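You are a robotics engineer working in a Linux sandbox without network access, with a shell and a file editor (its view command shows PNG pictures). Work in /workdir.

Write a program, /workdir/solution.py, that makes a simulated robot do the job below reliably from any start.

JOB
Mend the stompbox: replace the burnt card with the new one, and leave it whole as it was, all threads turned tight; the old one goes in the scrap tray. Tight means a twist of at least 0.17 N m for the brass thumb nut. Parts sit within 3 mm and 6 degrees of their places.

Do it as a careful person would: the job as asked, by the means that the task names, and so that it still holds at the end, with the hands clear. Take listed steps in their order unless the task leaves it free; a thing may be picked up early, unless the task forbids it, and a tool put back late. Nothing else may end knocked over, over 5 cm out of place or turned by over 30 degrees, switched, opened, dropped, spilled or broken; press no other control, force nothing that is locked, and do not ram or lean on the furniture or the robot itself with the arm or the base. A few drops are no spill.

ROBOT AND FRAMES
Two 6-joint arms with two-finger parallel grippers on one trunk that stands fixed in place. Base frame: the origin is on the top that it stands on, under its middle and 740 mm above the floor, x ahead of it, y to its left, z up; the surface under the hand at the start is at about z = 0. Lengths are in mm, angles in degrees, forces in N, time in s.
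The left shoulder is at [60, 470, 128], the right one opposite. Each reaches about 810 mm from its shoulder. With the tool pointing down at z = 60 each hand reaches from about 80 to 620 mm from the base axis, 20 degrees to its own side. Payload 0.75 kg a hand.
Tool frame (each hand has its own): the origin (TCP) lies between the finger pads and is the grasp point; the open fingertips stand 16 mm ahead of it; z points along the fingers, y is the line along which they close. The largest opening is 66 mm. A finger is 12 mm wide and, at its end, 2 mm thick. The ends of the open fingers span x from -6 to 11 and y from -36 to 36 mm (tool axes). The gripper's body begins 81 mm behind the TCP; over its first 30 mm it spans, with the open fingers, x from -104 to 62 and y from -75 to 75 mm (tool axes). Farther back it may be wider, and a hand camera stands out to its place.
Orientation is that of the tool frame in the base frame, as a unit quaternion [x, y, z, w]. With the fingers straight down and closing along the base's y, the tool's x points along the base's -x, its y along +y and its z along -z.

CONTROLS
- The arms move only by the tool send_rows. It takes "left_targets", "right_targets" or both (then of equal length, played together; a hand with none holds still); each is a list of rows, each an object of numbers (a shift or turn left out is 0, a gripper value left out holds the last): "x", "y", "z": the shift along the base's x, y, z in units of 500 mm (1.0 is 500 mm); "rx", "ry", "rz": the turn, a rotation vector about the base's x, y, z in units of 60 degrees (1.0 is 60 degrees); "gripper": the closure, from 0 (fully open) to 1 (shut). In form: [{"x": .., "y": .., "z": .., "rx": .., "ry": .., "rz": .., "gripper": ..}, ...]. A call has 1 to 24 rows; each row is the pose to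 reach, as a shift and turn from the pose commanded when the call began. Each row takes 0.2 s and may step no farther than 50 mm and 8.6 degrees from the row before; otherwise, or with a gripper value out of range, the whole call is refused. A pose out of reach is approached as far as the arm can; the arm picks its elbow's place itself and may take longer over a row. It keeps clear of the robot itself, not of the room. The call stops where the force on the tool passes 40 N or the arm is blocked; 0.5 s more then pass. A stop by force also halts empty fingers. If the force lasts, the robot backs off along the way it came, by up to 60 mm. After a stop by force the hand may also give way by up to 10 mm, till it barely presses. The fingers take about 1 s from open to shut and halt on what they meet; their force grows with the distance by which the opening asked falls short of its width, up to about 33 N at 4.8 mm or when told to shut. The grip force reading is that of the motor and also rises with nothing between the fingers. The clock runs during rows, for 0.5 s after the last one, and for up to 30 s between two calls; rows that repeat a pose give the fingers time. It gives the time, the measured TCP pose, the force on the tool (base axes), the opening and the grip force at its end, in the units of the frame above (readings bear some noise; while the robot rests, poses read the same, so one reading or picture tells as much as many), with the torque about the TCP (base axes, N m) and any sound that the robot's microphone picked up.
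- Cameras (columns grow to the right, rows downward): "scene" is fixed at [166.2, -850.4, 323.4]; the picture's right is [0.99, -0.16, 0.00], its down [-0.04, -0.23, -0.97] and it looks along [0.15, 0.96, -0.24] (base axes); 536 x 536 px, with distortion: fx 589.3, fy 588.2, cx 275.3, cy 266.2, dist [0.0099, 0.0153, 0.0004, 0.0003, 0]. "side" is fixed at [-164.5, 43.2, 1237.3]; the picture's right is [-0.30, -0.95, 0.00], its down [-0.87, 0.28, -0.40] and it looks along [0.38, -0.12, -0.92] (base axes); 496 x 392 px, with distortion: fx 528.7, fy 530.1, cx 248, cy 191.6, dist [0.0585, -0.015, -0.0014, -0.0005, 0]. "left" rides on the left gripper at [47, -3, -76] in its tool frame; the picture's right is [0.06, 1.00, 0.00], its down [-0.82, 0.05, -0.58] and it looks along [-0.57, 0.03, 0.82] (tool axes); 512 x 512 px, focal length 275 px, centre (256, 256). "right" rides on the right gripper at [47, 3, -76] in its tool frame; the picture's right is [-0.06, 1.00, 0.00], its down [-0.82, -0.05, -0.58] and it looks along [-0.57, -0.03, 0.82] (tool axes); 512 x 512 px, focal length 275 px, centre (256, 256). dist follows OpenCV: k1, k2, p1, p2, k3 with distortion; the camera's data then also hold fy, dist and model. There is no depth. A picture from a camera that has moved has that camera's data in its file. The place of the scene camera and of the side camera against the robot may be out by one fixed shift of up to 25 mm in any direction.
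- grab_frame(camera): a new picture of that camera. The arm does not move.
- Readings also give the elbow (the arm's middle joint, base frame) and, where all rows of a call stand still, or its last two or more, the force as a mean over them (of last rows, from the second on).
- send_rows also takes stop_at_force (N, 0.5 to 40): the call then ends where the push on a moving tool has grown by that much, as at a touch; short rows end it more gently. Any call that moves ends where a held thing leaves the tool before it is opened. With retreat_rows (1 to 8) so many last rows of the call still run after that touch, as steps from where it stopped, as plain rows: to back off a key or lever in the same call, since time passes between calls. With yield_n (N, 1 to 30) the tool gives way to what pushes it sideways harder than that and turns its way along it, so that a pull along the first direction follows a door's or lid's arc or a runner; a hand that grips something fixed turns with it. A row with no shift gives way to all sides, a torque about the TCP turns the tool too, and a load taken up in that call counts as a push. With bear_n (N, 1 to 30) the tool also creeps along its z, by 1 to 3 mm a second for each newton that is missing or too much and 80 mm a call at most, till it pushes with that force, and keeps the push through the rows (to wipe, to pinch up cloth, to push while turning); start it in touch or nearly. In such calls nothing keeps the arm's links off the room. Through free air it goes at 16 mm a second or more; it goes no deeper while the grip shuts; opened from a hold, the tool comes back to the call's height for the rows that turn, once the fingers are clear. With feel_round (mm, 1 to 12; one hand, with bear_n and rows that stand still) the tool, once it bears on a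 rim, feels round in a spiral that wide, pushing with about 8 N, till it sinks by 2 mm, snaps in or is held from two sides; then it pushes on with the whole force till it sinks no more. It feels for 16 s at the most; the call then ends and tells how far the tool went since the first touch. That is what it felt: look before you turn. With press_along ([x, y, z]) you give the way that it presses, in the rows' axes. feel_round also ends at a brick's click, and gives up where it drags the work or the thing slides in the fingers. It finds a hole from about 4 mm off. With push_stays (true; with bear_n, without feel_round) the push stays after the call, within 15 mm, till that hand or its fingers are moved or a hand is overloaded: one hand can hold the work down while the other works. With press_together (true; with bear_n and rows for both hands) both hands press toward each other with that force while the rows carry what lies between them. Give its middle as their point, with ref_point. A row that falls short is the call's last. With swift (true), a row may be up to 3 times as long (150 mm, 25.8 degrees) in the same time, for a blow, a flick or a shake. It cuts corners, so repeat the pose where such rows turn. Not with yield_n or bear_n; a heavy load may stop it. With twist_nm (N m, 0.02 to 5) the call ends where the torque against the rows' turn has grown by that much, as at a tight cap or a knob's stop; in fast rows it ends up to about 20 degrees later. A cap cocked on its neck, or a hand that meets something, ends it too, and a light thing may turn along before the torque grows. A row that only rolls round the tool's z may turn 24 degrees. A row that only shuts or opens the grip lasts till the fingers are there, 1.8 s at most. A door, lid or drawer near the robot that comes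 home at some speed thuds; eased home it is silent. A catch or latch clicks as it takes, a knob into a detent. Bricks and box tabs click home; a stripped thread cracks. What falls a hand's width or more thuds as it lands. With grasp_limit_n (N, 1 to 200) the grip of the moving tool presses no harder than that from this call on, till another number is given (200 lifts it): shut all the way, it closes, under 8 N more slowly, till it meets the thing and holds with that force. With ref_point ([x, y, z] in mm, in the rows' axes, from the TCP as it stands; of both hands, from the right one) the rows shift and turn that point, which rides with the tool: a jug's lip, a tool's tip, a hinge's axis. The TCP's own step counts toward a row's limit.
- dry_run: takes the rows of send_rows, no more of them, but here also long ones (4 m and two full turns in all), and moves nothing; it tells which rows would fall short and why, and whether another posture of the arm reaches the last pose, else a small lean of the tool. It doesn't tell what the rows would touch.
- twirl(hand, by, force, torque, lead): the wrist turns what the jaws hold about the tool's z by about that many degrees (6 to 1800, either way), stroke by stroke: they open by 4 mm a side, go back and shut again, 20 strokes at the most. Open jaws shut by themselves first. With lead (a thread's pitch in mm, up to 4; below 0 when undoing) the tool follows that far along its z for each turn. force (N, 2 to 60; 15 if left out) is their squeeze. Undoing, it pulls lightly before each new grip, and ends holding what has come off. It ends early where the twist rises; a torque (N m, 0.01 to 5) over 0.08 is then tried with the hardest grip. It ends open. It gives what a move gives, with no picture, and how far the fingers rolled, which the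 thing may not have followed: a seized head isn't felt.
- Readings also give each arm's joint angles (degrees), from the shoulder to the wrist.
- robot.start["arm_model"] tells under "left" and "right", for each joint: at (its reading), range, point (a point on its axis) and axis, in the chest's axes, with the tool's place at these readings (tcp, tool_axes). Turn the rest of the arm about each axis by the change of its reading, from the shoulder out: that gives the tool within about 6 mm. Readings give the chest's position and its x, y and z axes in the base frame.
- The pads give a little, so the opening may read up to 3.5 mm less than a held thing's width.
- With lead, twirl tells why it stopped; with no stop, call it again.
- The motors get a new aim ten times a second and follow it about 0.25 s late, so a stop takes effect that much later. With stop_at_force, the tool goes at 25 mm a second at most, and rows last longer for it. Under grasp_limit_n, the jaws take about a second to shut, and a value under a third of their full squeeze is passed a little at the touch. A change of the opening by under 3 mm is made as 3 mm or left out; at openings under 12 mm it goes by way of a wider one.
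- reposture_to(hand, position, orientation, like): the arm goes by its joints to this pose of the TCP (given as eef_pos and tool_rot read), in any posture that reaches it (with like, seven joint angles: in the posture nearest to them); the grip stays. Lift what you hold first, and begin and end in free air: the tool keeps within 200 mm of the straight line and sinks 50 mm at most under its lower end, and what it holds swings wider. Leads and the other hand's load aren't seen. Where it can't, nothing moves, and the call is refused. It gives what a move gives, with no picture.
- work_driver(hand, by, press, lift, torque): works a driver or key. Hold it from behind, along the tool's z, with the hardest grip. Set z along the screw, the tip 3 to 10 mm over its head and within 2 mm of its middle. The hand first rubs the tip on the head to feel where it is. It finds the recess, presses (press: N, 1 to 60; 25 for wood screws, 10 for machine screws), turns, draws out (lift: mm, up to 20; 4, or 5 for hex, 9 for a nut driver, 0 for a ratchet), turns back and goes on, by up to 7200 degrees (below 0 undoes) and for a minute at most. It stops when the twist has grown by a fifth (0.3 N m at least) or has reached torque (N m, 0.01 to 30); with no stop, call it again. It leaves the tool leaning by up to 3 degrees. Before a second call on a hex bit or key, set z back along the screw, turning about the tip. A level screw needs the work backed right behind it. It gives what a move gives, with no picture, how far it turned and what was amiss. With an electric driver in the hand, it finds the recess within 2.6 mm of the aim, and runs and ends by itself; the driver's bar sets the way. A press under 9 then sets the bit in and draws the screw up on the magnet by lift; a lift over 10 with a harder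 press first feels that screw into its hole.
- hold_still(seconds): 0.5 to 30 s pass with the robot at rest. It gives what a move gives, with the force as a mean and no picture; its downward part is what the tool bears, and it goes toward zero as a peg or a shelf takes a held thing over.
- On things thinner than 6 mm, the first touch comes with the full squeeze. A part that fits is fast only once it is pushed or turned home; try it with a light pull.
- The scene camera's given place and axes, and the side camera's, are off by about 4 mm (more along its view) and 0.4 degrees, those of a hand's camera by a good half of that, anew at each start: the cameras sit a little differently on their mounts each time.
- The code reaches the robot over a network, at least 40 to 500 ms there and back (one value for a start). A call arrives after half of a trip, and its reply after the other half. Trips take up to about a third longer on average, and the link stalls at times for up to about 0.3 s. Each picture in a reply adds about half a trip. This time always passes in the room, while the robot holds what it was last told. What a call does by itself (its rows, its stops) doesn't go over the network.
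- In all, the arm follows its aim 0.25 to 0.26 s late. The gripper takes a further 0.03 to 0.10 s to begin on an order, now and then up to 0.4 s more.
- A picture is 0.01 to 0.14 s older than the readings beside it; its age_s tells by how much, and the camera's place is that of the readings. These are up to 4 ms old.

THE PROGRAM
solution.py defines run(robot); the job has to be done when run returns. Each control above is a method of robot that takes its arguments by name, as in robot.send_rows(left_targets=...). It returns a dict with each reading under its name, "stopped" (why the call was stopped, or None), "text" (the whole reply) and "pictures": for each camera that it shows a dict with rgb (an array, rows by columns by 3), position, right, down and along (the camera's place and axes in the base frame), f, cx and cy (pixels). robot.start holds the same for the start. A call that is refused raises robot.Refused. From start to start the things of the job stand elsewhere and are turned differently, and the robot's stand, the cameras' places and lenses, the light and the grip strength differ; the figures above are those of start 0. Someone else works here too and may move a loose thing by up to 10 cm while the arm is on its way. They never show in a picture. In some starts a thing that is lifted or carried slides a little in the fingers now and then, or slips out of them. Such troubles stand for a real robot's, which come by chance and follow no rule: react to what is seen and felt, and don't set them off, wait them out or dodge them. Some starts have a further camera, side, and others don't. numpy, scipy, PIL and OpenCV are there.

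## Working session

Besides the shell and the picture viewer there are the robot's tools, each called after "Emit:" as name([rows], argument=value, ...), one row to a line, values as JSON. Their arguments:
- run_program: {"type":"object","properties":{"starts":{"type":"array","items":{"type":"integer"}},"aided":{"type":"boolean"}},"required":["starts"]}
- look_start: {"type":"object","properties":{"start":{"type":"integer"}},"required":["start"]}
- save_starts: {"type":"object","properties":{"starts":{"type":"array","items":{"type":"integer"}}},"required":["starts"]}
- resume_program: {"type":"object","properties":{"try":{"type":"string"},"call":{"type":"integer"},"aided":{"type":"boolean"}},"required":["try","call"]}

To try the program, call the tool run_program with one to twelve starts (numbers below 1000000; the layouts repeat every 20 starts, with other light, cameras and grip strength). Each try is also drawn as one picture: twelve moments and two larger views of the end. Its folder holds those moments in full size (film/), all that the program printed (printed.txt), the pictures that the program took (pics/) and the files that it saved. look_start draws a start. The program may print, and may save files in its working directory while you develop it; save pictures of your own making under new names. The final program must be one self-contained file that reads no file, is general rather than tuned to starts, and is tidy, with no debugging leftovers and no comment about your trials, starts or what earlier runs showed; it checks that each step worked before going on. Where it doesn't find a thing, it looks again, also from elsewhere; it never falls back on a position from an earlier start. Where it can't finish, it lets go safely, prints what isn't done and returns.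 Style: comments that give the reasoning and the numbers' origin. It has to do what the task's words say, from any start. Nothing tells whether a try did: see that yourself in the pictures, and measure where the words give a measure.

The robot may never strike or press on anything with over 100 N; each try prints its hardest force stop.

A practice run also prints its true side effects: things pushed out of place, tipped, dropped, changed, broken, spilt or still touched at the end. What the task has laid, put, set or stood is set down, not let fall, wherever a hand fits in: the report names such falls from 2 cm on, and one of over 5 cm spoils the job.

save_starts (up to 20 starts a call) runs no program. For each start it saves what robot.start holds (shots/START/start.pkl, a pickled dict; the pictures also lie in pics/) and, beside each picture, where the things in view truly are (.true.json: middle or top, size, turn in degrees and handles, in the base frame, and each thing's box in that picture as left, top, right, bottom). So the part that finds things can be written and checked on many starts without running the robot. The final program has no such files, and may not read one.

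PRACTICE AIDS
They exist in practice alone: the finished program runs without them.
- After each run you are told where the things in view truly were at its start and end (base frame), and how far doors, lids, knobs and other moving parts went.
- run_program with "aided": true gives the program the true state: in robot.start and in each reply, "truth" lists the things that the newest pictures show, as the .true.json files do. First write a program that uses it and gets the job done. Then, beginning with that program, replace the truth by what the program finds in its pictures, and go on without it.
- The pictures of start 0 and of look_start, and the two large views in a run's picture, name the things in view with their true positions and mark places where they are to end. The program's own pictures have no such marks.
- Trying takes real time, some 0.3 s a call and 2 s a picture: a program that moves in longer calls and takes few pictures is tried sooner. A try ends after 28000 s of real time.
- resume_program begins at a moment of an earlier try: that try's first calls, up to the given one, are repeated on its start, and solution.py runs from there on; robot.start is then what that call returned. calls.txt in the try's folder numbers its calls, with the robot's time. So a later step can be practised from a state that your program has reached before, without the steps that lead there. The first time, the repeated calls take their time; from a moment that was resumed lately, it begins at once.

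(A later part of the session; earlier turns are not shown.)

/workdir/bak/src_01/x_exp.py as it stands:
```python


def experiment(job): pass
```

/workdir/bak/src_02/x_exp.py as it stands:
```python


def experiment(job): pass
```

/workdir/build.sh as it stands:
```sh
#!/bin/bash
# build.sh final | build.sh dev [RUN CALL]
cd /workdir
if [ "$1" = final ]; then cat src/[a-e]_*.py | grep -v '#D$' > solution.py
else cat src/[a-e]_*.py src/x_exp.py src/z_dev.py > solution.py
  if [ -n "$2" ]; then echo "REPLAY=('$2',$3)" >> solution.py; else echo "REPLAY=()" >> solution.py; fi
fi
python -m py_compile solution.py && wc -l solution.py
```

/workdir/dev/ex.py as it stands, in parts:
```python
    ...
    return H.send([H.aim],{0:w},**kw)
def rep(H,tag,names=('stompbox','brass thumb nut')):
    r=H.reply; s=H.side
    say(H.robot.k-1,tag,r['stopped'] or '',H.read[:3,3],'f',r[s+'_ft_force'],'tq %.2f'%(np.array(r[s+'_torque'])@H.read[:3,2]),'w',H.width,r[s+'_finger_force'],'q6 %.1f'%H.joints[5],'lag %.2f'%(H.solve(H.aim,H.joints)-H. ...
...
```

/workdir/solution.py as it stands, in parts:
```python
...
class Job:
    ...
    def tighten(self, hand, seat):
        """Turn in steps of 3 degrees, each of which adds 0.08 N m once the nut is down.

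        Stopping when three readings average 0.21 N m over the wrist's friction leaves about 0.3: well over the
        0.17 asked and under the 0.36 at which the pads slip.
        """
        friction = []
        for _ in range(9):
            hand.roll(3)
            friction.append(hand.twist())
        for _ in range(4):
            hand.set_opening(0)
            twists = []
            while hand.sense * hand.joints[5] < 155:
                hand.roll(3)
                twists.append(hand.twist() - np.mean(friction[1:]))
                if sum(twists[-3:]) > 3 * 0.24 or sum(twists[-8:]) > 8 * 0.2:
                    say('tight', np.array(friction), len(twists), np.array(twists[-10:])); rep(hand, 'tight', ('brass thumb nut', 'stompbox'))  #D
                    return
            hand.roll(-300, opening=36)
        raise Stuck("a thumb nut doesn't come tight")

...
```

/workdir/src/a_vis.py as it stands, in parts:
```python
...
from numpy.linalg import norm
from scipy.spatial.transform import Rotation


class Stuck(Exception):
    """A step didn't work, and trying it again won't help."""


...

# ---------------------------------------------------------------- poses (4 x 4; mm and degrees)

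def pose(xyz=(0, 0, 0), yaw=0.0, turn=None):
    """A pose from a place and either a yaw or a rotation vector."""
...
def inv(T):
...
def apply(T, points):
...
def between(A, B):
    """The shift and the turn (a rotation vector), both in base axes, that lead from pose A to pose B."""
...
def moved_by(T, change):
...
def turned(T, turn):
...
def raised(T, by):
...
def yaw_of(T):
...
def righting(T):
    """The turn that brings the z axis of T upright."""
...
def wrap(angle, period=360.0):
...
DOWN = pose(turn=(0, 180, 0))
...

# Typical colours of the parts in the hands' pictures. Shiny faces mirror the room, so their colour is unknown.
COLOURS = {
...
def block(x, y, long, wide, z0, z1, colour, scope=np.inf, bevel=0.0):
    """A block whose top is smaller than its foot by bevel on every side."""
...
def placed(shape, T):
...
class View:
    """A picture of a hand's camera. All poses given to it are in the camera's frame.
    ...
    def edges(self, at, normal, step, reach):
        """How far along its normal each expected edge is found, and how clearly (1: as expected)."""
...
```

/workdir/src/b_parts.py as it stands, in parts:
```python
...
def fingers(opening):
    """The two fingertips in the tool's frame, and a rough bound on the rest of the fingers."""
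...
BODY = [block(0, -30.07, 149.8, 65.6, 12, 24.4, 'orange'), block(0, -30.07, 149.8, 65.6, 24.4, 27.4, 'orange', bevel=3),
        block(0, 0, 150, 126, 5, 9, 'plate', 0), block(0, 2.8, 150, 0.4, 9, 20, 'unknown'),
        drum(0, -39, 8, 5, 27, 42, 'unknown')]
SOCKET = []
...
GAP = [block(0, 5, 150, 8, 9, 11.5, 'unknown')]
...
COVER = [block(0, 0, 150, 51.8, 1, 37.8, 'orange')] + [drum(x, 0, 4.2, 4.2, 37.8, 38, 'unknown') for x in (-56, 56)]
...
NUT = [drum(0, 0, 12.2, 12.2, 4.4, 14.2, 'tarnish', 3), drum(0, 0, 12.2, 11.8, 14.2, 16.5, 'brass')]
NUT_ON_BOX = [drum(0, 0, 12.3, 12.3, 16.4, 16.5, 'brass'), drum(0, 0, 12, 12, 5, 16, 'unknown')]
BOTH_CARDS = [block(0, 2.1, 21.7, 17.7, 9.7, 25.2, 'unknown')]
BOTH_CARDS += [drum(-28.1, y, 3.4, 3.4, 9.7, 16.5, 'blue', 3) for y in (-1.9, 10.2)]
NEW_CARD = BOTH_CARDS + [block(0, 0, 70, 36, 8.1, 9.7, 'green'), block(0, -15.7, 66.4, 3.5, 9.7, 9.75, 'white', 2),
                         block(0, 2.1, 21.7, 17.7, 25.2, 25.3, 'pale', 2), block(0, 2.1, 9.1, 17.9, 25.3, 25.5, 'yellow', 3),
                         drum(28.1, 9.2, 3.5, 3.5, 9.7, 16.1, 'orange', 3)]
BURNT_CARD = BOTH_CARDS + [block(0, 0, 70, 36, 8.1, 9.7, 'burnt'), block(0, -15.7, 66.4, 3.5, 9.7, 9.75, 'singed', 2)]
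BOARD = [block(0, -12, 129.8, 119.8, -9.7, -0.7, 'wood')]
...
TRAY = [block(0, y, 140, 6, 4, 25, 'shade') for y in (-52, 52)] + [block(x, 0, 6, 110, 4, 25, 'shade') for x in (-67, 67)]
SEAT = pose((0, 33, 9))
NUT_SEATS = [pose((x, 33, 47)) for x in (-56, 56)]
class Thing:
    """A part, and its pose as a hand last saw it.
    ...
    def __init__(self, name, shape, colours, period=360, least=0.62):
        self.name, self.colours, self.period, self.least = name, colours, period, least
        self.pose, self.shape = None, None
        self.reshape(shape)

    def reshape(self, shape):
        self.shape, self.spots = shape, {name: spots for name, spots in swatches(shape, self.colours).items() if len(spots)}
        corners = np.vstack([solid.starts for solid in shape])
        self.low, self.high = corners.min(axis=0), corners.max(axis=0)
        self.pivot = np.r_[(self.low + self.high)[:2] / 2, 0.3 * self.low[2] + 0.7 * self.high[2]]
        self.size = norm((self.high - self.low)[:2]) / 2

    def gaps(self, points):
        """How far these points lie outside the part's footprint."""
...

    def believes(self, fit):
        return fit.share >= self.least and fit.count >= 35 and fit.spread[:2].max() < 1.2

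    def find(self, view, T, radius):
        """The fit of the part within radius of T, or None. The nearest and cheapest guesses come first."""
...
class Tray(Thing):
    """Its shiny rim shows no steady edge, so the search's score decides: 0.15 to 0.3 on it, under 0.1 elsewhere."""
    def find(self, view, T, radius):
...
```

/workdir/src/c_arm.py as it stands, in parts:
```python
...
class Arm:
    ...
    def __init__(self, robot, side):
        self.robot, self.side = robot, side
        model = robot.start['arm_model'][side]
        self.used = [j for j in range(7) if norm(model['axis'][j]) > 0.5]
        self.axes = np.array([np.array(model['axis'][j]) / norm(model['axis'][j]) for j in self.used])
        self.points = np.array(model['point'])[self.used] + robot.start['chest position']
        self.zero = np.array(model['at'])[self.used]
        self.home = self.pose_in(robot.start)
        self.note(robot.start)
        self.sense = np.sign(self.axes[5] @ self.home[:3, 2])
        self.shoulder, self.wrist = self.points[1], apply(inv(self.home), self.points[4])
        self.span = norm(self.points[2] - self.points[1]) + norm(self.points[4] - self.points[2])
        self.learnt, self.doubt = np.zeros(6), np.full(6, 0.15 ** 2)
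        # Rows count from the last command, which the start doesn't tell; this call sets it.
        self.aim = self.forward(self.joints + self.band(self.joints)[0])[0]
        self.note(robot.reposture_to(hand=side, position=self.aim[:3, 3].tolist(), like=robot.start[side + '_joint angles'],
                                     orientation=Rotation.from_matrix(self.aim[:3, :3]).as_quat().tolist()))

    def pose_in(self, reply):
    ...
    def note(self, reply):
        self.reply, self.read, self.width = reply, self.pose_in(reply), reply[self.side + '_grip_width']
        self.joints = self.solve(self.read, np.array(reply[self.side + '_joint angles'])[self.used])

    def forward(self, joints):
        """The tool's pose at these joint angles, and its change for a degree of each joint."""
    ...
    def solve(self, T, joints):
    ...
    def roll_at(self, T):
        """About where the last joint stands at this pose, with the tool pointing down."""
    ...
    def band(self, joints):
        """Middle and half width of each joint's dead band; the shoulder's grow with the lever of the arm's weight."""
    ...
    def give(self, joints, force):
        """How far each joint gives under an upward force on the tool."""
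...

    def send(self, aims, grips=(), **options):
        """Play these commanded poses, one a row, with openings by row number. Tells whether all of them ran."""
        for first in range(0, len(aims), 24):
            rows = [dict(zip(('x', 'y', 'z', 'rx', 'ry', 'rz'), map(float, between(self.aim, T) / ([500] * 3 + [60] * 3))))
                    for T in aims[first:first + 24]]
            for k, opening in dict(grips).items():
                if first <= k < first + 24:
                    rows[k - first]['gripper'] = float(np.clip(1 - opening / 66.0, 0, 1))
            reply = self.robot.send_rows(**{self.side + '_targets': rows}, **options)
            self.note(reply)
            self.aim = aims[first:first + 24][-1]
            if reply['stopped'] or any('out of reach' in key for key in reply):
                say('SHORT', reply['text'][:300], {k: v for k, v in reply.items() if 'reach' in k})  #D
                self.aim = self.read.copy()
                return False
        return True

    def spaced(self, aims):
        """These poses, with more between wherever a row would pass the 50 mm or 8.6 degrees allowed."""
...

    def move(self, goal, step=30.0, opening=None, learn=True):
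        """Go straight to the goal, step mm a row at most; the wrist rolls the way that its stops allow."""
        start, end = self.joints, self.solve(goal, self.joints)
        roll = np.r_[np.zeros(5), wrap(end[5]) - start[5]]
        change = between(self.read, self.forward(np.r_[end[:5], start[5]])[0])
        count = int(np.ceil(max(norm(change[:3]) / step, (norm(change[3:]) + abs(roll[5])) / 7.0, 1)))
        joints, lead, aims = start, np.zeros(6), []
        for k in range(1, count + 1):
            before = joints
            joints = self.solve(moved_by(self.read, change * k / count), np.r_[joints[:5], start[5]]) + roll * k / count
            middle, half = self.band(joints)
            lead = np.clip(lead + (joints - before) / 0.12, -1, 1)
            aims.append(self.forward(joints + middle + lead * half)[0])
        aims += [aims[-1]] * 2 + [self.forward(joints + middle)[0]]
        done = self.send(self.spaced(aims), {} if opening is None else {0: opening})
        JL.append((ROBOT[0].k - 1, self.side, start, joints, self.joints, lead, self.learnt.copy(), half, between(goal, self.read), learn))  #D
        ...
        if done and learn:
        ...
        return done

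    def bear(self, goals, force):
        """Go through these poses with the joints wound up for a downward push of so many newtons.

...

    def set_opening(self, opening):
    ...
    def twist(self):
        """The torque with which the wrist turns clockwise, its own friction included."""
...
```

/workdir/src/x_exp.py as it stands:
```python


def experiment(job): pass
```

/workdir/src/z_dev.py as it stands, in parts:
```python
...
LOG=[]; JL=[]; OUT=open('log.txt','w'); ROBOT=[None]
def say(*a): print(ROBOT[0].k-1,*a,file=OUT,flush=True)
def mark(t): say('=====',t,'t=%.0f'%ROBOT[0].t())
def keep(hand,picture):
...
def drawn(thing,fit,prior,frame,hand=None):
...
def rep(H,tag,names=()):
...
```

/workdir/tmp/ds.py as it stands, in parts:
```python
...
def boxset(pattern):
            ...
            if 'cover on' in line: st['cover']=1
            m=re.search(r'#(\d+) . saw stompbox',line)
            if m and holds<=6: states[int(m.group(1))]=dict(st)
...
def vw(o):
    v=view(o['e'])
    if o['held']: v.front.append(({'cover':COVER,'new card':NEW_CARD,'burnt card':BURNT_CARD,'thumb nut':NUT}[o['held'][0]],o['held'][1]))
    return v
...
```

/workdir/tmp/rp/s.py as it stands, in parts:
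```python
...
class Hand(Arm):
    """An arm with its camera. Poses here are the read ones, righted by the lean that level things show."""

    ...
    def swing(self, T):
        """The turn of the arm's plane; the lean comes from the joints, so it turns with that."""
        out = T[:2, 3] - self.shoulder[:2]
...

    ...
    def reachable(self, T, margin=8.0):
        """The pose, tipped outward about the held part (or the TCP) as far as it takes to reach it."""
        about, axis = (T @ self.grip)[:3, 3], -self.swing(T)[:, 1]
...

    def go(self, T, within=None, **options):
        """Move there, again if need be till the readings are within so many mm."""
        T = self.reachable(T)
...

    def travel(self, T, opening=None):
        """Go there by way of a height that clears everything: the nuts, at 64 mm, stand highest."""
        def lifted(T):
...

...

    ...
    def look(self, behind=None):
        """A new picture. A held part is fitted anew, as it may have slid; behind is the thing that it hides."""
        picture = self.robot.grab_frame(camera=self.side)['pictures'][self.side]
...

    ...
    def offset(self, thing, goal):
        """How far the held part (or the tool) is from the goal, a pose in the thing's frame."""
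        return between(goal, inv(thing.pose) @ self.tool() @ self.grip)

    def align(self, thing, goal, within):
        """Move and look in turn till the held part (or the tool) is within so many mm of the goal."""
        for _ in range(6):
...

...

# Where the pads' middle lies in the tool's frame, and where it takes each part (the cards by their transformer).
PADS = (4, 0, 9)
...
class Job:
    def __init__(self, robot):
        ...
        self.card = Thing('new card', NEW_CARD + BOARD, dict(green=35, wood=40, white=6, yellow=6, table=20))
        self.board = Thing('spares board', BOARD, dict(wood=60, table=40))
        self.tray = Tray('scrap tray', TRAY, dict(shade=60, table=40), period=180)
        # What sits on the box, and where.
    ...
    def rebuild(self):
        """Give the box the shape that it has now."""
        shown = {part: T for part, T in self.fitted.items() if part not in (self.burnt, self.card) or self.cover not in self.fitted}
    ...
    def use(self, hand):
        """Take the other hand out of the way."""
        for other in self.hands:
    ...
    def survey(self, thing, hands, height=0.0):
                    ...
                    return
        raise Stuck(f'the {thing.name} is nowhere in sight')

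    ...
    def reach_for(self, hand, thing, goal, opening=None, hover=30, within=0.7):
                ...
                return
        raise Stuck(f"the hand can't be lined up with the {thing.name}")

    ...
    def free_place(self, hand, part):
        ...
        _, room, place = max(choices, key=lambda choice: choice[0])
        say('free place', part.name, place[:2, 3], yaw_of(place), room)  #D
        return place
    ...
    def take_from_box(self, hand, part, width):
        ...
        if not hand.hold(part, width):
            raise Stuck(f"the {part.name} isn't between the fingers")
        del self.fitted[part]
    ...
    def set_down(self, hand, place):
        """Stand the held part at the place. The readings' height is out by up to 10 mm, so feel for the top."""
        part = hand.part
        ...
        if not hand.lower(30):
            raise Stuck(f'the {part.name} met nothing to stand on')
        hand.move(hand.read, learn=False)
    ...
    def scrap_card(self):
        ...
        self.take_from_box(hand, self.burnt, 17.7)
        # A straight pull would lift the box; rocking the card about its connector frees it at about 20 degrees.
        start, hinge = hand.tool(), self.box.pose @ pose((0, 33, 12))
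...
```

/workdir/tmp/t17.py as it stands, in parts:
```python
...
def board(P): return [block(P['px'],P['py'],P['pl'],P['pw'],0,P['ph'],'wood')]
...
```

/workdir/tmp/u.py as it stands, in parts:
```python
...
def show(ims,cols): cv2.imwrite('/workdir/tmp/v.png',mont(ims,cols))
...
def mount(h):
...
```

```bash
cd /workdir && python - <<'E'
p='src/a_vis.py'; s=open(p).read()
s=s[:s.index('class Stuck')]+'''class Setback(Exception):
    """A step didn't work. The hands are cleared, and it is begun again."""


'''+s[s.index('# ---------------------------------------------------------------- poses'):]
s=s.replace("from scipy.spatial.transform import Rotation","from scipy.ndimage import maximum_filter1d\nfrom scipy.spatial.transform import Rotation")
open(p,'w').write(s)

p='src/b_parts.py'; s=open(p).read()
s=s.replace("block(0, -15.7, 66.4, 3.5, 9.7, 9.75, 'white', 2)","block(0, -15.7, 66.4, 3.5, 9.7, 9.75, 'white', 3)")
s=s.replace("NUT_ON_BOX","NUT_TOP")
s=s.replace("""        self.pose, self.shape = None, None
        self.reshape(shape)""","""        self.pose, self.sighting, self.astray = None, None, False
        self.reshape(shape)""")
s=s.replace("""        self.size = norm((self.high - self.low)[:2]) / 2
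""","""        self.size = norm((self.high - self.low)[:2]) / 2
        self.bounds = self.low + np.mgrid[0:1:7j, 0:1:3j, 0:2].reshape(3, -1).T * (self.high - self.low)
""")
s=s.replace("""    def believes(self, fit):
        return fit.share >= self.least and fit.count >= 35 and fit.spread[:2].max() < 1.2""","""    def believes(self, fit):
        return fit.share >= self.least and fit.count >= 35 and fit.spread[:2].max() < 1.5""")
open(p,'w').write(s)

p='src/c_arm.py'; s=open(p).read()
s=s.replace("""        self.home = self.pose_in(robot.start)
""","""        self.home, self.heard = self.pose_in(robot.start), ''
""")
s=s.replace("""        self.joints = self.solve(self.read, np.array(reply[self.side + '_joint angles'])[self.used])
""","""        self.joints = self.solve(self.read, np.array(reply[self.side + '_joint angles'])[self.used])
        self.heard += str(reply.get('heard', ''))
""")
s=s.replace('''    def send(self, aims''','''    def bend(self, force):
        """How far the tool gives under an upward force: 0.5 mm a newton with the arm bent, 1.7 stretched."""
        return (self.forward(self.joints)[1] @ self.give(self.joints, force))[2]

    def send(self, aims''')
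a=s.index('    def move(self'); b=s.index('    def bear(')
s=s[:a]+'''    def path(self, goal, step):
        """Joint angles from here straight to the goal, step mm apart at most; the wrist rolls the way that its stops allow."""
        start, end = self.joints, self.solve(goal, self.joints)
        roll = np.r_[np.zeros(5), wrap(end[5]) - start[5]]
        change = between(self.read, self.forward(np.r_[end[:5], start[5]])[0])
        count = int(np.ceil(max(norm(change[:3]) / step, (norm(change[3:]) + abs(roll[5])) / 7.0, 1)))
        path = [start]
        for k in range(1, count + 1):
            path.append(self.solve(moved_by(self.read, change * k / count), np.r_[path[-1][:5], start[5]]) + roll * k / count)
        return np.array(path)

    def move(self, goal, step=30.0, opening=None, learn=True):
        path = self.path(goal, step)
        lead, aims = np.zeros(6), []
        for before, joints in zip(path, path[1:]):
            middle, half = self.band(joints)
            lead = np.clip(lead + (joints - before) / 0.12, -1, 1)
            aims.append(self.forward(joints + middle + lead * half)[0])
        aims += [aims[-1]] * 2 + [self.forward(joints + middle)[0]]
        done = self.send(self.spaced(aims), {} if opening is None else {0: opening})
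        JL.append((ROBOT[0].k - 1, self.side, path[0], joints, self.joints, lead, self.learnt.copy(), half, between(goal, self.read), learn))  #D
        self.doubt += 0.02 ** 2 + (0.002 * norm(joints - path[0])) ** 2
        if done and learn:
            gain = (np.abs(lead) == 1) * self.doubt / (self.doubt + 0.2 ** 2)
            self.learnt += gain * np.clip(joints - self.joints, -0.5, 0.5)
            self.doubt *= 1 - gain
        return done

'''+s[b:]
s=s.replace("say('SHORT', reply['text'][:300], {k: v for k, v in reply.items() if 'reach' in k})  #D","say('SHORT', reply['stopped'], {k: v for k, v in reply.items() if 'reach' in k})  #D")
open(p,'w').write(s)
E
cat > src/d_hand.py <<'E'


# ---------------------------------------------------------------- a hand that sees

class Hand(Arm):
    """An arm with its camera. Poses here are the read ones, righted by the lean that level things show."""

    def __init__(self, robot, side):
        super().__init__(robot, side)
        self.outward = np.sign(self.shoulder[1])
        # The fingers show in every picture, which tells where the camera truly sits against them.
        view = View(robot.start['pictures'][side])
        self.given = inv(self.home) @ view.read
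        fit = view.fit(fingers(self.width), inv(self.given), (3, 3, 3, 0.3, 0.3, 0.3), (20, 14, 8, 4, 2), self.given[:3, 3])
        self.mount = inv(fit.T) if fit.share > 0.5 else self.given
        say(side, 'mount', self.mount[:3, 3] - self.given[:3, 3], fit.share)  #D
        self.lean = np.zeros(3)
        self.part, self.grip, self.grip_width = None, np.eye(4), 0.0

    def swing(self, T):
        """The turn of the arm's plane; the lean comes from the joints, so it turns with that."""
        out = T[:2, 3] - self.shoulder[:2]
        return pose(yaw=np.degrees(np.arctan2(out[1], out[0])))[:3, :3]

    def tool(self, read=None):
        read = self.read if read is None else read
        return turned(read, self.swing(read) @ self.lean)

    def reading(self, T):
        return turned(T, -self.swing(T) @ self.lean)

    def reachable(self, T, margin=8.0):
        """The pose, tipped outward about the held part (or the TCP) as far as it takes to reach it."""
        about, axis = (T @ self.grip)[:3, 3], -self.swing(T)[:, 1]
        for _ in range(80):
            if self.spare(self.reading(T)) >= margin:
                break
            T = pose(about, turn=0.5 * axis) @ pose(-about) @ T
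        return T

    # ------------------------------------------------------------ moving

    def go(self, T, within=None, step=30.0, opening=None):
        """Move there, again if need be till the readings are within so many mm."""
        T = self.reachable(T)
        for attempt in range(4):
            done = self.move(self.reading(T), step, None if attempt else opening, learn=not attempt)
            self.check_grip()
            miss = between(self.tool(), T)
            if not done or within is None or max(norm(miss[:2]), abs(miss[2]) / 2, norm(miss[3:]) / 1.5) < within:
                break
        # Friction leaves the tool up to 6 mm off after one move, and 3 mm after several.
        if not done or miss[2] < (-9 if within is None else -4.5):
            self.relax()
            raise Setback(f'the {self.side} hand met something on its way')

    def relax(self):
        self.move(self.read, learn=False)

    def travel(self, T, opening=None):
        """Go there by way of a height that clears everything: the nuts, at 64 mm, stand highest."""
        def lifted(T):
            lowest = T[2, 3] - 16 if self.part is None else apply(T @ self.grip, self.part.bounds)[:, 2].min()
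            return raised(T, max(0, 82 - lowest))

        if norm(between(self.tool(), T)[[0, 1, 3, 4, 5]]) > 12:
            if between(self.tool(), lifted(self.tool()))[2] > 5:
                self.go(lifted(self.tool()))
            self.go(lifted(T), opening=opening)
        if abs(between(self.tool(), T)[2]) > 8 or opening is not None and abs(self.width - opening) > 3:
            self.go(T, step=20, opening=opening)

    # ------------------------------------------------------------ looking

    def look(self, behind=None):
        """A new picture. A held part is fitted anew, as it may have slid; behind is the thing that it hides."""
        picture = self.robot.grab_frame(camera=self.side)['pictures'][self.side]
        view = View(picture)
        self.read = view.read @ inv(self.given)
        self.joints = self.solve(self.read, self.joints)
        view.front = [(fingers(self.width), inv(self.mount))]
        keep(self, picture)  #D
        if self.part is not None:
            others = [] if behind is None else [(behind.shape, self.in_view(behind))]
            # All that shows of a nut is an arc of its top, which doesn't tell how deep it sits.
            T, depth = inv(self.mount) @ self.grip, 1.0 if self.part.period else 0.05
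            fit = self.part.fit(view, T, (4, 3, 2), (1.5, 1.5, 1.5 * depth, 2, 2, 2), others)
            if fit.share < 0.75:
                tries = [self.part.fit(view, T @ pose((x, 0, z * depth)), (12, 8, 5, 3, 2), (5, 5, 5 * depth, 6, 10, 6), others)
                         for x in (-4, 0, 4) for z in (-4, 0)]
                fit = max([fit, *tries], key=lambda other: other.share + 0.1 * (other is fit))
            drawn(self.part, fit, T, self.mount)  #D
            if fit.share > 0.45:
                self.grip = self.mount @ fit.T
            view.front.append((self.part.shape, inv(self.mount) @ self.grip))
        return view

    def in_view(self, thing):
        return inv(self.tool() @ self.mount) @ thing.pose

    def sight(self, thing, radius=30, view=None):
        """Look for the thing, standing level within radius of where it was, and tell whether it is there."""
        view = view or self.look(thing)
        fit = thing.find(view, self.in_view(thing), radius)
        T = fit and self.tool() @ self.mount @ fit.T
        if fit is None or norm(righting(T)) > 10 or abs(T[2, 3] - thing.pose[2, 3]) > 25:
            say('  #%d NOT FOUND' % (len(LOG) - 1), thing.name, radius, fit and (T[:3, 3], righting(T)))  #D
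            return False
        self.adopt(thing, fit)
        return True

    def track(self, thing):
        """Look at the thing again, trusting the last sighting the more the less the hand has moved since.

        From close by, or past a held part, too few edges show to tell its distance and tilt afresh.
        """
        hand, tool, lean, spread = thing.sighting
        if hand is not self:
            return self.sight(thing)
        self.lean = lean.copy()
        view, way = self.look(thing), between(tool, self.tool())
        drift = np.array([1, 1, 0.3, 0.15, 0.15, 0.4]) * (1 + (norm(way[:3]) + 2 * norm(way[3:])) / 60)
        fit = thing.fit(view, self.in_view(thing), (8, 5, 3, 2), np.hypot(spread, drift))
        if fit.share < thing.least or fit.count < 30:
            say('  #%d LOST TRACK' % (len(LOG) - 1), thing.name, '%.2f' % fit.share, fit.count); LOG[-1]['fits'].append((thing.name, fit.T, fit.share, getattr(fit, 'dbg', None), None))  #D
            return self.sight(thing, view=view)
        self.adopt(thing, fit)
        return True

    def adopt(self, thing, fit):
        """Take the fit as the thing's pose. The thing stands level, so any tilt that it shows is the hand's lean."""
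        drawn(thing, fit, self.in_view(thing), inv(fit.T), self)  #D
        if thing.period and not thing.astray:
            self.lean += self.swing(self.read).T @ righting(self.tool() @ self.mount @ fit.T) / (1 + np.sum(fit.spread[3:5] ** 2))
        T = self.tool() @ self.mount @ fit.T @ pose(thing.pivot)
        thing.pose = (T if thing.astray else turned(T, righting(T))) @ pose(-thing.pivot)
        thing.sighting = self, self.tool(), self.lean.copy(), fit.spread

    def offset(self, thing, goal):
        """How far the held part (or the tool) is from the goal, a pose in the thing's frame."""
        return between(goal, inv(thing.pose) @ self.tool() @ self.grip)

    def align(self, thing, goal, within):
        """Move and look in turn till the held part (or the tool) is within so many mm of the goal."""
        for _ in range(5):
            self.go(thing.pose @ goal @ inv(self.grip), within=0.7 * within, step=10)
            if not self.track(thing):
                raise Setback(f'the {thing.name} was lost from sight')
            miss = between(self.tool() @ self.grip, self.reachable(thing.pose @ goal @ inv(self.grip)) @ self.grip)
            say('   align', miss)  #D
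            if max(norm(miss[:2]), abs(miss[2]) / 2, norm(miss[3:5]) / 2.5, abs(miss[5]) / 1.5) < within:
                return
        if norm(miss[:2]) > 3 * within:
            raise Setback(f"the hand can't be lined up with the {thing.name}")

    # ------------------------------------------------------------ holding and feeling

    def spans(self, width):
        """Whether the shut fingers are on a thing that wide: the pads give, so the opening reads a little less."""
        return width - 4.5 < self.width < width + 2

    def hold(self, part, width):
        self.set_opening(0)
        say('hold', part.name, self.width)  #D
        if not self.spans(width):
            raise Setback(f"the {part.name} isn't between the fingers")
        self.part, self.grip, self.grip_width = part, inv(self.tool()) @ part.pose, self.width

    def check_grip(self):
        if self.part is not None and (self.width < self.grip_width - 5 or 'left the tool' in str(self.reply['stopped'])):
            part, part.astray = self.part, True
            self.release(66)
            raise Setback(f'the {part.name} slipped out of the fingers')

    def release(self, opening):
        if self.part is not None:
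            self.part.pose = self.tool() @ self.grip
        self.part, self.grip = None, np.eye(4)
        self.set_opening(opening)

    def lower(self, depth):
        """Sink by up to depth, and tell whether something was met: then the arm falls behind by what 3 N bend it."""
        goal, behind = self.read.copy(), 1.5 + self.bend(3.0)
        step = np.clip(behind / 2, 1.5, 2.5)
        for _ in range(int(np.ceil((depth + behind) / step))):
            goal = raised(goal, -step)
            done = self.move(goal, learn=False)
            self.check_grip()
            say('   lower', between(goal, self.read)[:3], 'behind %.1f' % behind)  #D
            if not done or self.read[2, 3] - goal[2, 3] > behind:
                return True
        return False

    def seek(self, thing, seat, rim, play):
        """Start the held part in its seat, whose rim is so many mm high. Tells how far it has sunk past the rim.

        The arm is too soft sideways to slide a part about, so it tries one spot after another. The pictures are good
        to about 0.8 mm; each miss makes the spots within play mm of it unlikely, and the likeliest one left comes next.
        """
        def over(spot, height):
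            return thing.pose @ seat @ pose((*spot, height)) @ inv(self.grip)

        # A touch 3.5 mm off the middle is sure to meet the rim, and so gives its height as the readings have it.
        self.go(over((2.5, 2.5), rim + 6), within=1.5, step=8)
        touched = self.lower(12)
        felt = self.offset(thing, seat)[2]
        say('   rim felt at %.1f of' % felt, rim, self.offset(thing, seat))  #D
        if not touched or abs(felt - rim) > 6:
            raise Setback(f"the {self.part.name} didn't meet its seat at the height that the pictures gave")
        if not self.part.period:
            # The picture fixed the nut's direction from the camera; the touch fixes how far off it is.
            ray = apply(self.grip, self.part.high * [0, 0, 1]) - self.mount[:3, 3]
            self.grip, felt = pose(ray / ray[2] * (felt - rim)) @ self.grip, rim

        spots = np.mgrid[-3:3.1:0.2, -3:3.1:0.2]
        chance = np.exp(-0.5 * (norm(spots, axis=0) / 0.8) ** 2) + 0.003
        drift = np.zeros(2)
        for _ in range(16):
            self.go(raised(self.tool(), felt + 2.5 - self.offset(thing, seat)[2]))
            spot = spots.reshape(2, -1)[:, cv2.GaussianBlur(chance, (0, 0), play / 0.2).argmax()]
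            self.go(over(spot - drift, felt + 2.5), within=1.0, step=10)
            self.move(self.reading(self.reachable(over(spot - drift, felt - 3 - self.bend(1.5)))), step=2, learn=False)
            self.check_grip()
            at = self.offset(thing, seat)
            say('   peck', spot, at)  #D
            if at[2] < felt - 2.2:
                self.lower(rim + 2)
                return felt - self.offset(thing, seat)[2]
            chance *= 1 - 0.8 * (np.abs(spots - at[:2, None, None]).max(axis=0) < play)
            drift += 0.4 * (at[:2] - spot)
        raise Setback(f"the {self.part.name} won't go into its place")
E
cat > src/e_job.py <<'E'


# ---------------------------------------------------------------- the job

# Where the pads' middle lies in the tool's frame, and where it takes each part (the cards by their transformer).
PADS = (4, 0, 9)
ON_CARD, ON_COVER = (0, 2.1, 20), (0, 0, 29)


class Job:
    def __init__(self, robot):
        self.robot = robot
        self.hands = [Hand(robot, side) for side in ('left', 'right')]
        self.box = Thing('stompbox', BODY, dict(orange=70, brass=12, black=12, cream=8, burnt=12, table=45))
        self.cover = Thing('cover', COVER, dict(orange=70, black=12, table=45), period=180)
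        self.nuts = [Thing('thumb nut', NUT, dict(brass=30, table=30), period=0) for _ in NUT_SEATS]
        self.burnt = Thing('burnt card', BURNT_CARD, dict(burnt=50, singed=10, blue=8, table=40), least=0.55)
        self.card = Thing('new card', NEW_CARD + BOARD, dict(green=35, wood=40, white=6, yellow=6, table=20))
        self.board = Thing('spares board', BOARD, dict(wood=60, table=40))
        self.tray = Tray('scrap tray', TRAY, dict(shade=60, table=40), period=180)
        self.seats = {self.burnt: SEAT, self.card: SEAT, self.cover: SEAT, **dict(zip(self.nuts, NUT_SEATS))}
        self.fitted = [self.burnt, self.cover, *self.nuts]
        self.rebuild()

    def rebuild(self):
        """Give the box the shape that it has now."""
        cards = [part for part in self.fitted if part in (self.burnt, self.card)]
        shown = [part for part in self.fitted if part not in cards or self.cover not in self.fitted]
        inside = GAP if self.cover in shown else [] if cards else SOCKET
        shapes = [placed(NUT_TOP if part in self.nuts else part.shape, self.seats[part]) for part in shown]
        self.box.reshape(sum(shapes, BODY + inside))

    # ------------------------------------------------------------ finding

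    def use(self, hand):
        """Take the other hand out of the way."""
        for other in self.hands:
            rest = pose((200, 330 * other.outward, 200)) @ DOWN
            if other is not hand and norm(between(other.tool(), rest)[:3]) > 20:
                other.travel(rest, opening=66)
        return hand

    def nearest(self, T):
        return min(self.hands, key=lambda hand: norm(T[:2, 3] - hand.shoulder[:2]))

    def survey(self, thing, hands, height=0.0):
        """Search the bench from four places with each hand; each picture spans some 200 by 560 mm."""
        for hand in hands:
            self.use(hand)
            for x, y in ((260, 130), (170, 150), (350, 130), (260, 260)):
                T = pose((x, y * hand.outward, 250)) @ DOWN
                if norm(between(hand.tool(), T)) > 15:
                    hand.travel(T)
                thing.pose = pose((x + 20, 120 * hand.outward, height))
                if hand.sight(thing, 230):
                    return
        thing.pose = None
        raise Setback(f'the {thing.name} is nowhere in sight')

    def find_things(self):
        left, right = self.hands
        self.survey(self.box, [left, right])
        self.survey(self.card, [left, right], 9)
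        self.board.pose = self.card.pose
        self.survey(self.tray, [right, left])

    def look_round(self, hand, thing):
        """Find a thing that isn't where it was from higher up, and tell whether it is in sight."""
        x, y = thing.pose[:2, 3]
        for ahead in (0, -90, 90):
            hand.travel(pose((np.clip(x + ahead, 170, 400), y, 230)) @ DOWN)
            if hand.sight(thing, 150):
                return True
        return False

    def approach(self, hand, thing, goal, opening=None):
        """Bring the held part (or the tool) over the goal, a pose in the thing's frame, and sight the thing.

        From 130 mm up all of it shows. If it has been moved, the step has to be planned anew.
        """
        planned = thing.pose
        for _ in range(3):
            above = thing.pose @ goal @ inv(hand.grip)
            hand.travel(raised(above, 130 - above[2, 3]), opening)
            if not (hand.sight(thing, 45) or self.look_round(hand, thing)):
                break
            if norm(between(planned, thing.pose)[[0, 1, 5]]) > 50:
                raise Setback(f'the {thing.name} has been moved')
            if norm(hand.offset(thing, goal)[[0, 1, 5]]) < 30 and hand.tool()[2, 3] < 150:
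                return
        thing.astray = thing in self.seats
        raise Setback(f"the {thing.name} can't be made out where it was")

    def reach_for(self, hand, thing, goal, opening):
        """Come down on the goal in stages, looking at each; the last one leaves 5 mm and more round the fingers."""
        self.approach(hand, thing, goal, opening)
        hand.align(thing, raised(goal, 42), 3.0)
        hand.align(thing, raised(goal, 18), 1.5)
        hand.go(thing.pose @ goal, within=1.0, step=8)

    # ------------------------------------------------------------ planning

    def plan_grip(self, tools, poses):
        """The hand, and that one of these tool poses on a part, with which the part is best reached at all its poses."""
        def cost(option):
            hand, (rank, tool) = option
            wanted = [hand.reading(raised(T @ tool, up)) for T in poses for up in (0, 70)]
            spare, roll = min(map(hand.spare, wanted)), max(abs(hand.roll_at(T)) for T in wanted)
            return rank + 2 * max(0, 22 - spare) - 0.01 * spare + 0.02 * roll + 3 * max(0, roll - 150)

        best = min(((hand, option) for hand in self.hands for option in tools), key=cost)
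        say('grip', best[0].side, best[1][0], 'cost %.0f' % cost(best))  #D
        return self.use(best[0]), best[1][1]

    def across(self, point):
        """Tool poses that grip a part across. Tipping the tool about its closing line gains up to 100 mm of reach."""
        return [(abs(pitch), pose(point, turn=(0, pitch, 0)) @ pose(yaw=yaw) @ DOWN @ pose(np.negative(PADS)))
                for pitch in range(-30, 31, 3) for yaw in (0, 180)]

    def on_nut(self, height):
        """Tool poses along a nut's axis, best with the camera over the box's body, which shows the most edges."""
        return [(abs(yaw - 90) / 10, pose((0, 0, height), yaw) @ DOWN) for yaw in (90, 60, 120)]

    def obstacles(self, but):
        things = [self.box, self.board, self.tray, self.cover, self.burnt, self.card, *self.nuts]
        return [thing for thing in things if thing is not but and thing not in self.fitted and thing.pose is not None]

    def free_place(self, hand, part, near):
        """The nearest place on the bench with 45 mm of room for the open fingers all round."""
        x, y = np.meshgrid(np.arange(60, 520, 10), np.arange(-400, 400, 10))
        places = np.c_[x.ravel(), y.ravel(), 0 * x.ravel()]
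        reach = norm(places[:, :2] - hand.shoulder[:2], axis=1)
        # The leaflet stands behind the box and the leads lie beyond y = 405. The gripper's body needs 195 mm from the
        # mast, and the arm works from 195 to 555 mm from its shoulder.
        back = max(440, self.box.pose[0, 3] + 130)
        choices = []
        for turn in (0, -30, 30, -60, 60, 90) if part.period else (0,):
            points = places[:, None] + apply(pose(yaw=yaw_of(near) + turn), part.bounds[::2])
            room = np.min([thing.gaps(points) for thing in self.obstacles(part)]
                          + [back - points[..., 0], 430 - np.abs(points[..., 1])], axis=(0, 2))
            room = np.min([room, norm(places, axis=1) - 150, reach - 150, 600 - reach], axis=0)
            worth = 20 * np.minimum(room, 45) - norm(places - near[:3, 3], axis=1) - 0.5 * abs(turn)
            choices.append((worth.max(), room[worth.argmax()], pose(places[worth.argmax()], yaw_of(near) + turn)))
        _, room, place = max(choices, key=lambda choice: choice[0])
        say('free place', part.name, place[:2, 3], '%.0f' % yaw_of(place), 'room %.0f' % room, 'in box', apply(inv(self.box.pose), place[:3, 3])[:2])  #D
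        return place

    # ------------------------------------------------------------ carrying

    def carry(self, hand, goal):
        """Take the held part to the goal, 25 mm over whatever lies beneath, so that it can't fall far."""
        tools = [hand.tool(hand.forward(joints)[0])
                 for joints in hand.path(hand.reading(hand.reachable(goal @ inv(hand.grip))), 10)]
        bounds = np.array([apply(T @ hand.grip, hand.part.bounds) for T in tools])
        beneath = [(thing.gaps(bounds).min(axis=1) < 20) * apply(thing.pose, thing.bounds)[:, 2].max()
                   for thing in self.obstacles(hand.part)]
        heights = maximum_filter1d(np.max(beneath, axis=0), 3, mode='nearest') + 25
        last = len(tools) - 1
        corners = [(0, heights[0])]
        for k in np.flatnonzero(np.diff(heights)):
            corners += [(k + (heights[k] > heights[k + 1]), height) for height in heights[k:k + 2]]
        for k, height in corners + [(last, heights[last])]:
            T = raised(tools[k], height - bounds[k, :, 2].min())
            if norm(between(hand.tool(), T)) > 8:
                hand.go(T, step=20)
        hand.go(goal @ inv(hand.grip), step=10)

    def set_down(self, hand, place):
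        """Stand the held part at the place. The readings' height is out by up to 10 mm, so feel for the top."""
        part = hand.part
        self.carry(hand, raised(place, 25))
        hand.look()
        hand.go(raised(place, 13) @ inv(hand.grip), within=2.0, step=8)
        if not hand.lower(28):
            raise Setback(f'the {part.name} met nothing to stand on')
        hand.relax()
        hand.release(min(hand.width + 16, 66))
        hand.go(raised(hand.tool(), 35), step=10)
        part.pose = turned(part.pose, righting(part.pose))
        if part in self.nuts:
            part.reshape(NUT)
        if not hand.sight(part):
            part.astray = True
            raise Setback(f"the {part.name} doesn't stand where it was set down")

    def park(self, hand):
        """Set the held part down close by, turned as little as may be."""
        now = hand.tool() @ hand.grip
        self.set_down(hand, self.free_place(hand, hand.part, pose(now[:3, 3], yaw_of(now))))

    def pick(self, hand, part, tool, width):
        self.reach_for(hand, part, tool, min(width + 16, 66))
        hand.hold(part, width)
        part.reshape({self.card: NEW_CARD, self.burnt: BURNT_CARD, self.cover: COVER}.get(part, NUT_TOP))
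        hand.go(raised(hand.tool(), 20), step=5)

    def take_from_box(self, hand, part, width):
        part.pose = self.box.pose @ self.seats[part]
        hand.hold(part, width)
        self.fitted.remove(part)
        self.rebuild()

    def leave_on_box(self, hand, opening):
        self.fitted.append(hand.part)
        self.rebuild()
        hand.relax()
        hand.release(opening)

    # ------------------------------------------------------------ taking apart

    def take_off_nut(self, nut):
        if nut not in self.fitted:
            return
        seat = self.seats[nut]
        hand, tool = self.plan_grip(self.on_nut(24.5), [self.box.pose @ seat])
        self.reach_for(hand, self.box, seat @ tool, 36)
        hand.align(self.box, seat @ tool, 1.1)
        # The thread is 6 turns long, and a stroke makes 300 of the wrist's 350 degrees.
        for stroke in range(8):
            hand.roll(150 - hand.sense * hand.joints[5], opening=36)
            hand.roll(-300, opening=0)
            rep(hand, '   stroke')  #D
            if not hand.spans(25):
                raise Setback("the thumb nut isn't between the fingers")
        nut.reshape(NUT_TOP)
        self.take_from_box(hand, nut, 25)
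        hand.grip = inv(hand.tool()) @ raised(nut.pose, 6)
        start = hand.tool()
        hand.go(raised(start, 12), step=4)
        if hand.tool()[2, 3] < start[2, 3] + 4:
            self.leave_on_box(hand, 36)
            raise Setback('the thumb nut is still on its thread')
        self.park(hand)

    def take_off_cover(self):
        if self.cover not in self.fitted:
            return
        seat = self.box.pose @ SEAT
        place = self.free_place(self.nearest(seat), self.cover, seat)
        hand, tool = self.plan_grip(self.across(ON_COVER), [seat, place])
        self.reach_for(hand, self.box, SEAT @ tool, 66)
        self.take_from_box(hand, self.cover, 52)
        # The holes leave the studs after 12 mm; the walls then pass the card with 5 mm to spare.
        hand.go(raised(hand.tool(), 15), step=5)
        hand.go(self.box.pose @ raised(SEAT, 60) @ inv(hand.grip), step=10)
        self.set_down(hand, place)

    def pull_card(self, hand):
        """A straight pull would lift the box; rocking the card about its connector frees it at about 20 degrees."""
        start, hinge, hand.heard = hand.tool(), self.box.pose @ pose((0, 33, 12)), ''
        for angle in (*range(4, 33, 4), 20, 8):
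            hand.bear([hand.reading(hinge @ pose(turn=(-angle, 0, 0)) @ inv(hinge) @ start)], -5)
            rep(hand, '   pry %d' % angle)  #D
            hand.check_grip()
            if 'pop' in hand.heard:
                hand.go(raised(start, 15), step=5)
                return
        hand.go(start)
        self.leave_on_box(hand, 34)
        raise Setback("the burnt card didn't come out of its socket")

    def scrap_card(self):
        card = self.burnt
        source = self.box.pose @ SEAT if card in self.fitted else card.pose
        lies = [pose((0, 0, 4), yaw) for yaw in (0, 180)]
        hand, tool = self.plan_grip(self.across(ON_CARD), [source, pose(self.tray.pose[:3, 3], yaw_of(source))])
        if card in self.fitted:
            self.reach_for(hand, self.box, SEAT @ tool, 34)
            self.take_from_box(hand, card, 17.7)
            self.pull_card(hand)
        else:
            self.pick(hand, card, tool, 17.7)
        lie = min(lies, key=lambda T: abs(hand.roll_at(self.tray.pose @ T @ tool)))
        self.carry(hand, raised(self.tray.pose @ lie, 50))
        self.approach(hand, self.tray, lie)
        self.set_down(hand, self.tray.pose @ lie)
        if self.tray.gaps(apply(card.pose, card.bounds)).max() > 0:
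            raise Setback("the burnt card isn't inside the tray")

    # ------------------------------------------------------------ putting together

    def insert(self, part, tools, width, hover, rim, play):
        """Fetch the part and start it in its seat. Gives the hand, and how far the part has sunk past the rim.

        A held part hides most of the box, so the empty hand measures the box first, from the very same pose.
        """
        seat = self.seats[part]
        hand, tool = self.plan_grip(tools, [self.box.pose @ seat] + [part.pose] * bool(part.period))
        self.approach(hand, self.box, seat @ tool, 66)
        hand.align(self.box, raised(seat @ tool, hover), 3.0)
        if not part.period:
            turns = [pose(part.pose[:3, 3], yaw_of(self.box.pose) + yaw) for yaw in (0, 60, -60)]
            part.pose = next(T for T in turns if abs(hand.roll_at(T @ tool)) < 150)
        self.pick(hand, part, tool, width)
        hand.look()
        self.carry(hand, self.box.pose @ raised(seat, hover))
        try:
            hand.align(self.box, raised(seat, hover), 2.0)
        except Setback:
            if hand.part:
                self.look_round(hand, self.box)
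            raise
        hand.heard = ''
        return hand, hand.seek(self.box, seat, rim, play)

    def fit_card(self):
        hand, sunk = self.insert(self.card, self.across(ON_CARD), 17.7, hover=50, rim=7, play=0.6)
        say('sunk %.1f' % sunk)  #D
        for force in range(8, 33, 4):
            if 'snap' not in hand.heard:
                hand.bear([hand.read], force)
                hand.check_grip()
                rep(hand, '   bear %d' % force); say('   offset', hand.offset(self.box, SEAT))  #D
        if 'snap' not in hand.heard:
            raise Setback("the new card didn't snap into its socket")
        self.leave_on_box(hand, 34)

    def fit_cover(self):
        self.take_off_cover()
        hand, sunk = self.insert(self.cover, self.across(ON_COVER), 52, hover=58, rim=12, play=1.0)
        say('sunk %.1f' % sunk)  #D
        if sunk < 9.5:
            raise Setback("the cover didn't go all the way down")
        self.leave_on_box(hand, 66)

    def fit_nut(self, nut):
        self.take_off_nut(nut)
        seat = self.seats[nut]
        hand, sunk = self.insert(nut, self.on_nut(20), 25, hover=30, rim=10, play=0.6)
        say('sunk %.1f' % sunk)  #D
        self.leave_on_box(hand, 36)
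        # Seven strokes stop 60 degrees short of the thread's end. A stop at speed would come 20 degrees late.
        for stroke in range(7):
            hand.roll(-150 - hand.sense * hand.joints[5], opening=36)
            hand.set_opening(0)
            if not hand.spans(25):
                self.fitted.remove(nut)
                self.rebuild()
                nut.astray = True
                raise Setback("the thumb nut isn't on its stud")
            hand.bear([hand.read], 3)
            free = hand.roll(300, twist_nm=0.15)
            rep(hand, '   stroke', ('brass thumb nut', 'stompbox'))  #D
            if not free and stroke < 5:
                raise Setback('the thumb nut binds before it is down')
        hand.roll(-300, opening=36)
        self.tighten(hand)
        hand.set_opening(36)

    def tighten(self, hand):
        """Turn in steps of 3 degrees, each of which adds 0.08 N m once the nut is down.

        Stopping when three readings average 0.24 N m over the wrist's friction leaves about 0.3: well over the
        0.17 asked and under the 0.36 at which the pads slip.
        """
        friction = []
        for _ in range(9):
            hand.roll(3)
            friction.append(hand.twist())
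        for _ in range(4):
            hand.set_opening(0)
            twists = []
            while hand.sense * hand.joints[5] < 155 and hand.spans(25):
                hand.roll(3)
                twists.append(hand.twist() - np.mean(friction[1:]))
                if sum(twists[-3:]) > 3 * 0.24 or sum(twists[-8:]) > 8 * 0.2:
                    say('tight', np.array(friction), len(twists), np.array(twists[-10:])); rep(hand, 'tight', ('brass thumb nut', 'stompbox'))  #D
                    return
            hand.roll(-300, opening=36)
        raise Setback("the thumb nut doesn't come tight")

    # ------------------------------------------------------------ the whole

    def clear_up(self):
        """After a setback: free the hands, and stand any part that has gone astray on the bench."""
        for hand in self.hands:
            if hand.part is not None:
                hand.go(raised(hand.tool(), 15), step=5)
                self.park(hand)
            elif hand.tool()[2, 3] < 100:
                hand.set_opening(min(hand.width + 14, 66))
        for part in self.seats:
            if part.astray:
                self.rescue(part)

    def rescue(self, part):
        x, y = part.pose[:2, 3]  #D
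        hand = self.use(self.nearest(part.pose))  #D
        for z in (230, 130):  #D
            hand.travel(pose((min(x, 400), y, z)) @ DOWN, 66); hand.look()  #D
        raise SystemError('no rescue yet')  #D

    def attempt(self, step):
        for setbacks in range(5):
            try:
                if setbacks:
                    self.clear_up()
                step()
                return True
            except (Setback, self.robot.Refused) as why:
                print(f'Setback: {why}.')
                say('SETBACK', why)  #D
        return False

    def run(self):
        first, second = self.nuts
        steps = [('find the box, the new card and the tray', self.find_things),
                 ('take off the first nut', lambda: self.take_off_nut(first)),
                 ('take off the second nut', lambda: self.take_off_nut(second)),
                 ('take off the cover', self.take_off_cover),
                 ('put the burnt card in the tray', self.scrap_card),
                 ('plug in the new card', self.fit_card),
                 ('put the cover back', self.fit_cover),
                 ('tighten the first nut', lambda: self.fit_nut(first)),
                 ('tighten the second nut', lambda: self.fit_nut(second))]
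        while steps and self.attempt(steps[0][1]):
            mark(steps[0][0])  #D
            steps.pop(0)
        self.use(None)
        print('Not done: ' + '; '.join(name for name, _ in steps) + '.' if steps else 'The stompbox is mended.')
        experiment(self)  #D


def run(robot):
    Job(robot).run()
E
./build.sh dev
```

```text
1323 solution.py
```

```bash
cd /workdir && python - <<'E'
p='src/d_hand.py'; s=open(p).read()
s=s.replace("""        if norm(between(self.tool(), T)[[0, 1, 3, 4, 5]]) > 12:
            if between(self.tool(), lifted(self.tool()))[2] > 5:
                self.go(lifted(self.tool()))
            self.go(lifted(T), opening=opening)
        if abs(between(self.tool(), T)[2]) > 8 or opening is not None and abs(self.width - opening) > 3:
            self.go(T, step=20, opening=opening)
""","""        if between(self.tool(), lifted(self.tool()))[2] > 5:
            self.go(lifted(self.tool()), step=15)
        self.go(lifted(T), opening=opening)
        if between(self.tool(), T)[2] < -8:
            self.go(T, step=20)
""")
s=s.replace("            self.release(66)\n","            self.release(min(self.grip_width + 16, 66))\n")
open(p,'w').write(s)
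E
./build.sh dev
cat > tmp/sum.sh <<'E'
#!/bin/bash
# one line per run, and the setbacks
for d in /workdir/runs/$1*; do
  echo "== $(basename $d) $(tail -1 $d/log.txt | cut -c1-60) pecks $(grep -c peck $d/log.txt) | $(grep 'rim felt' $d/log.txt | awk '{printf "%s/%s ",$5,$7}')| sunk $(grep ' sunk' $d/log.txt | awk '{printf "%s ",$3}')| $(tail -1 $d/printed.txt | cut -c1-70)"
  grep "SETBACK\|SHORT\|LOST\|Error" $d/log.txt | cut -c1-170 | head -${2:-6}
done
E
chmod +x tmp/sum.sh
```

```text
1322 solution.py
```

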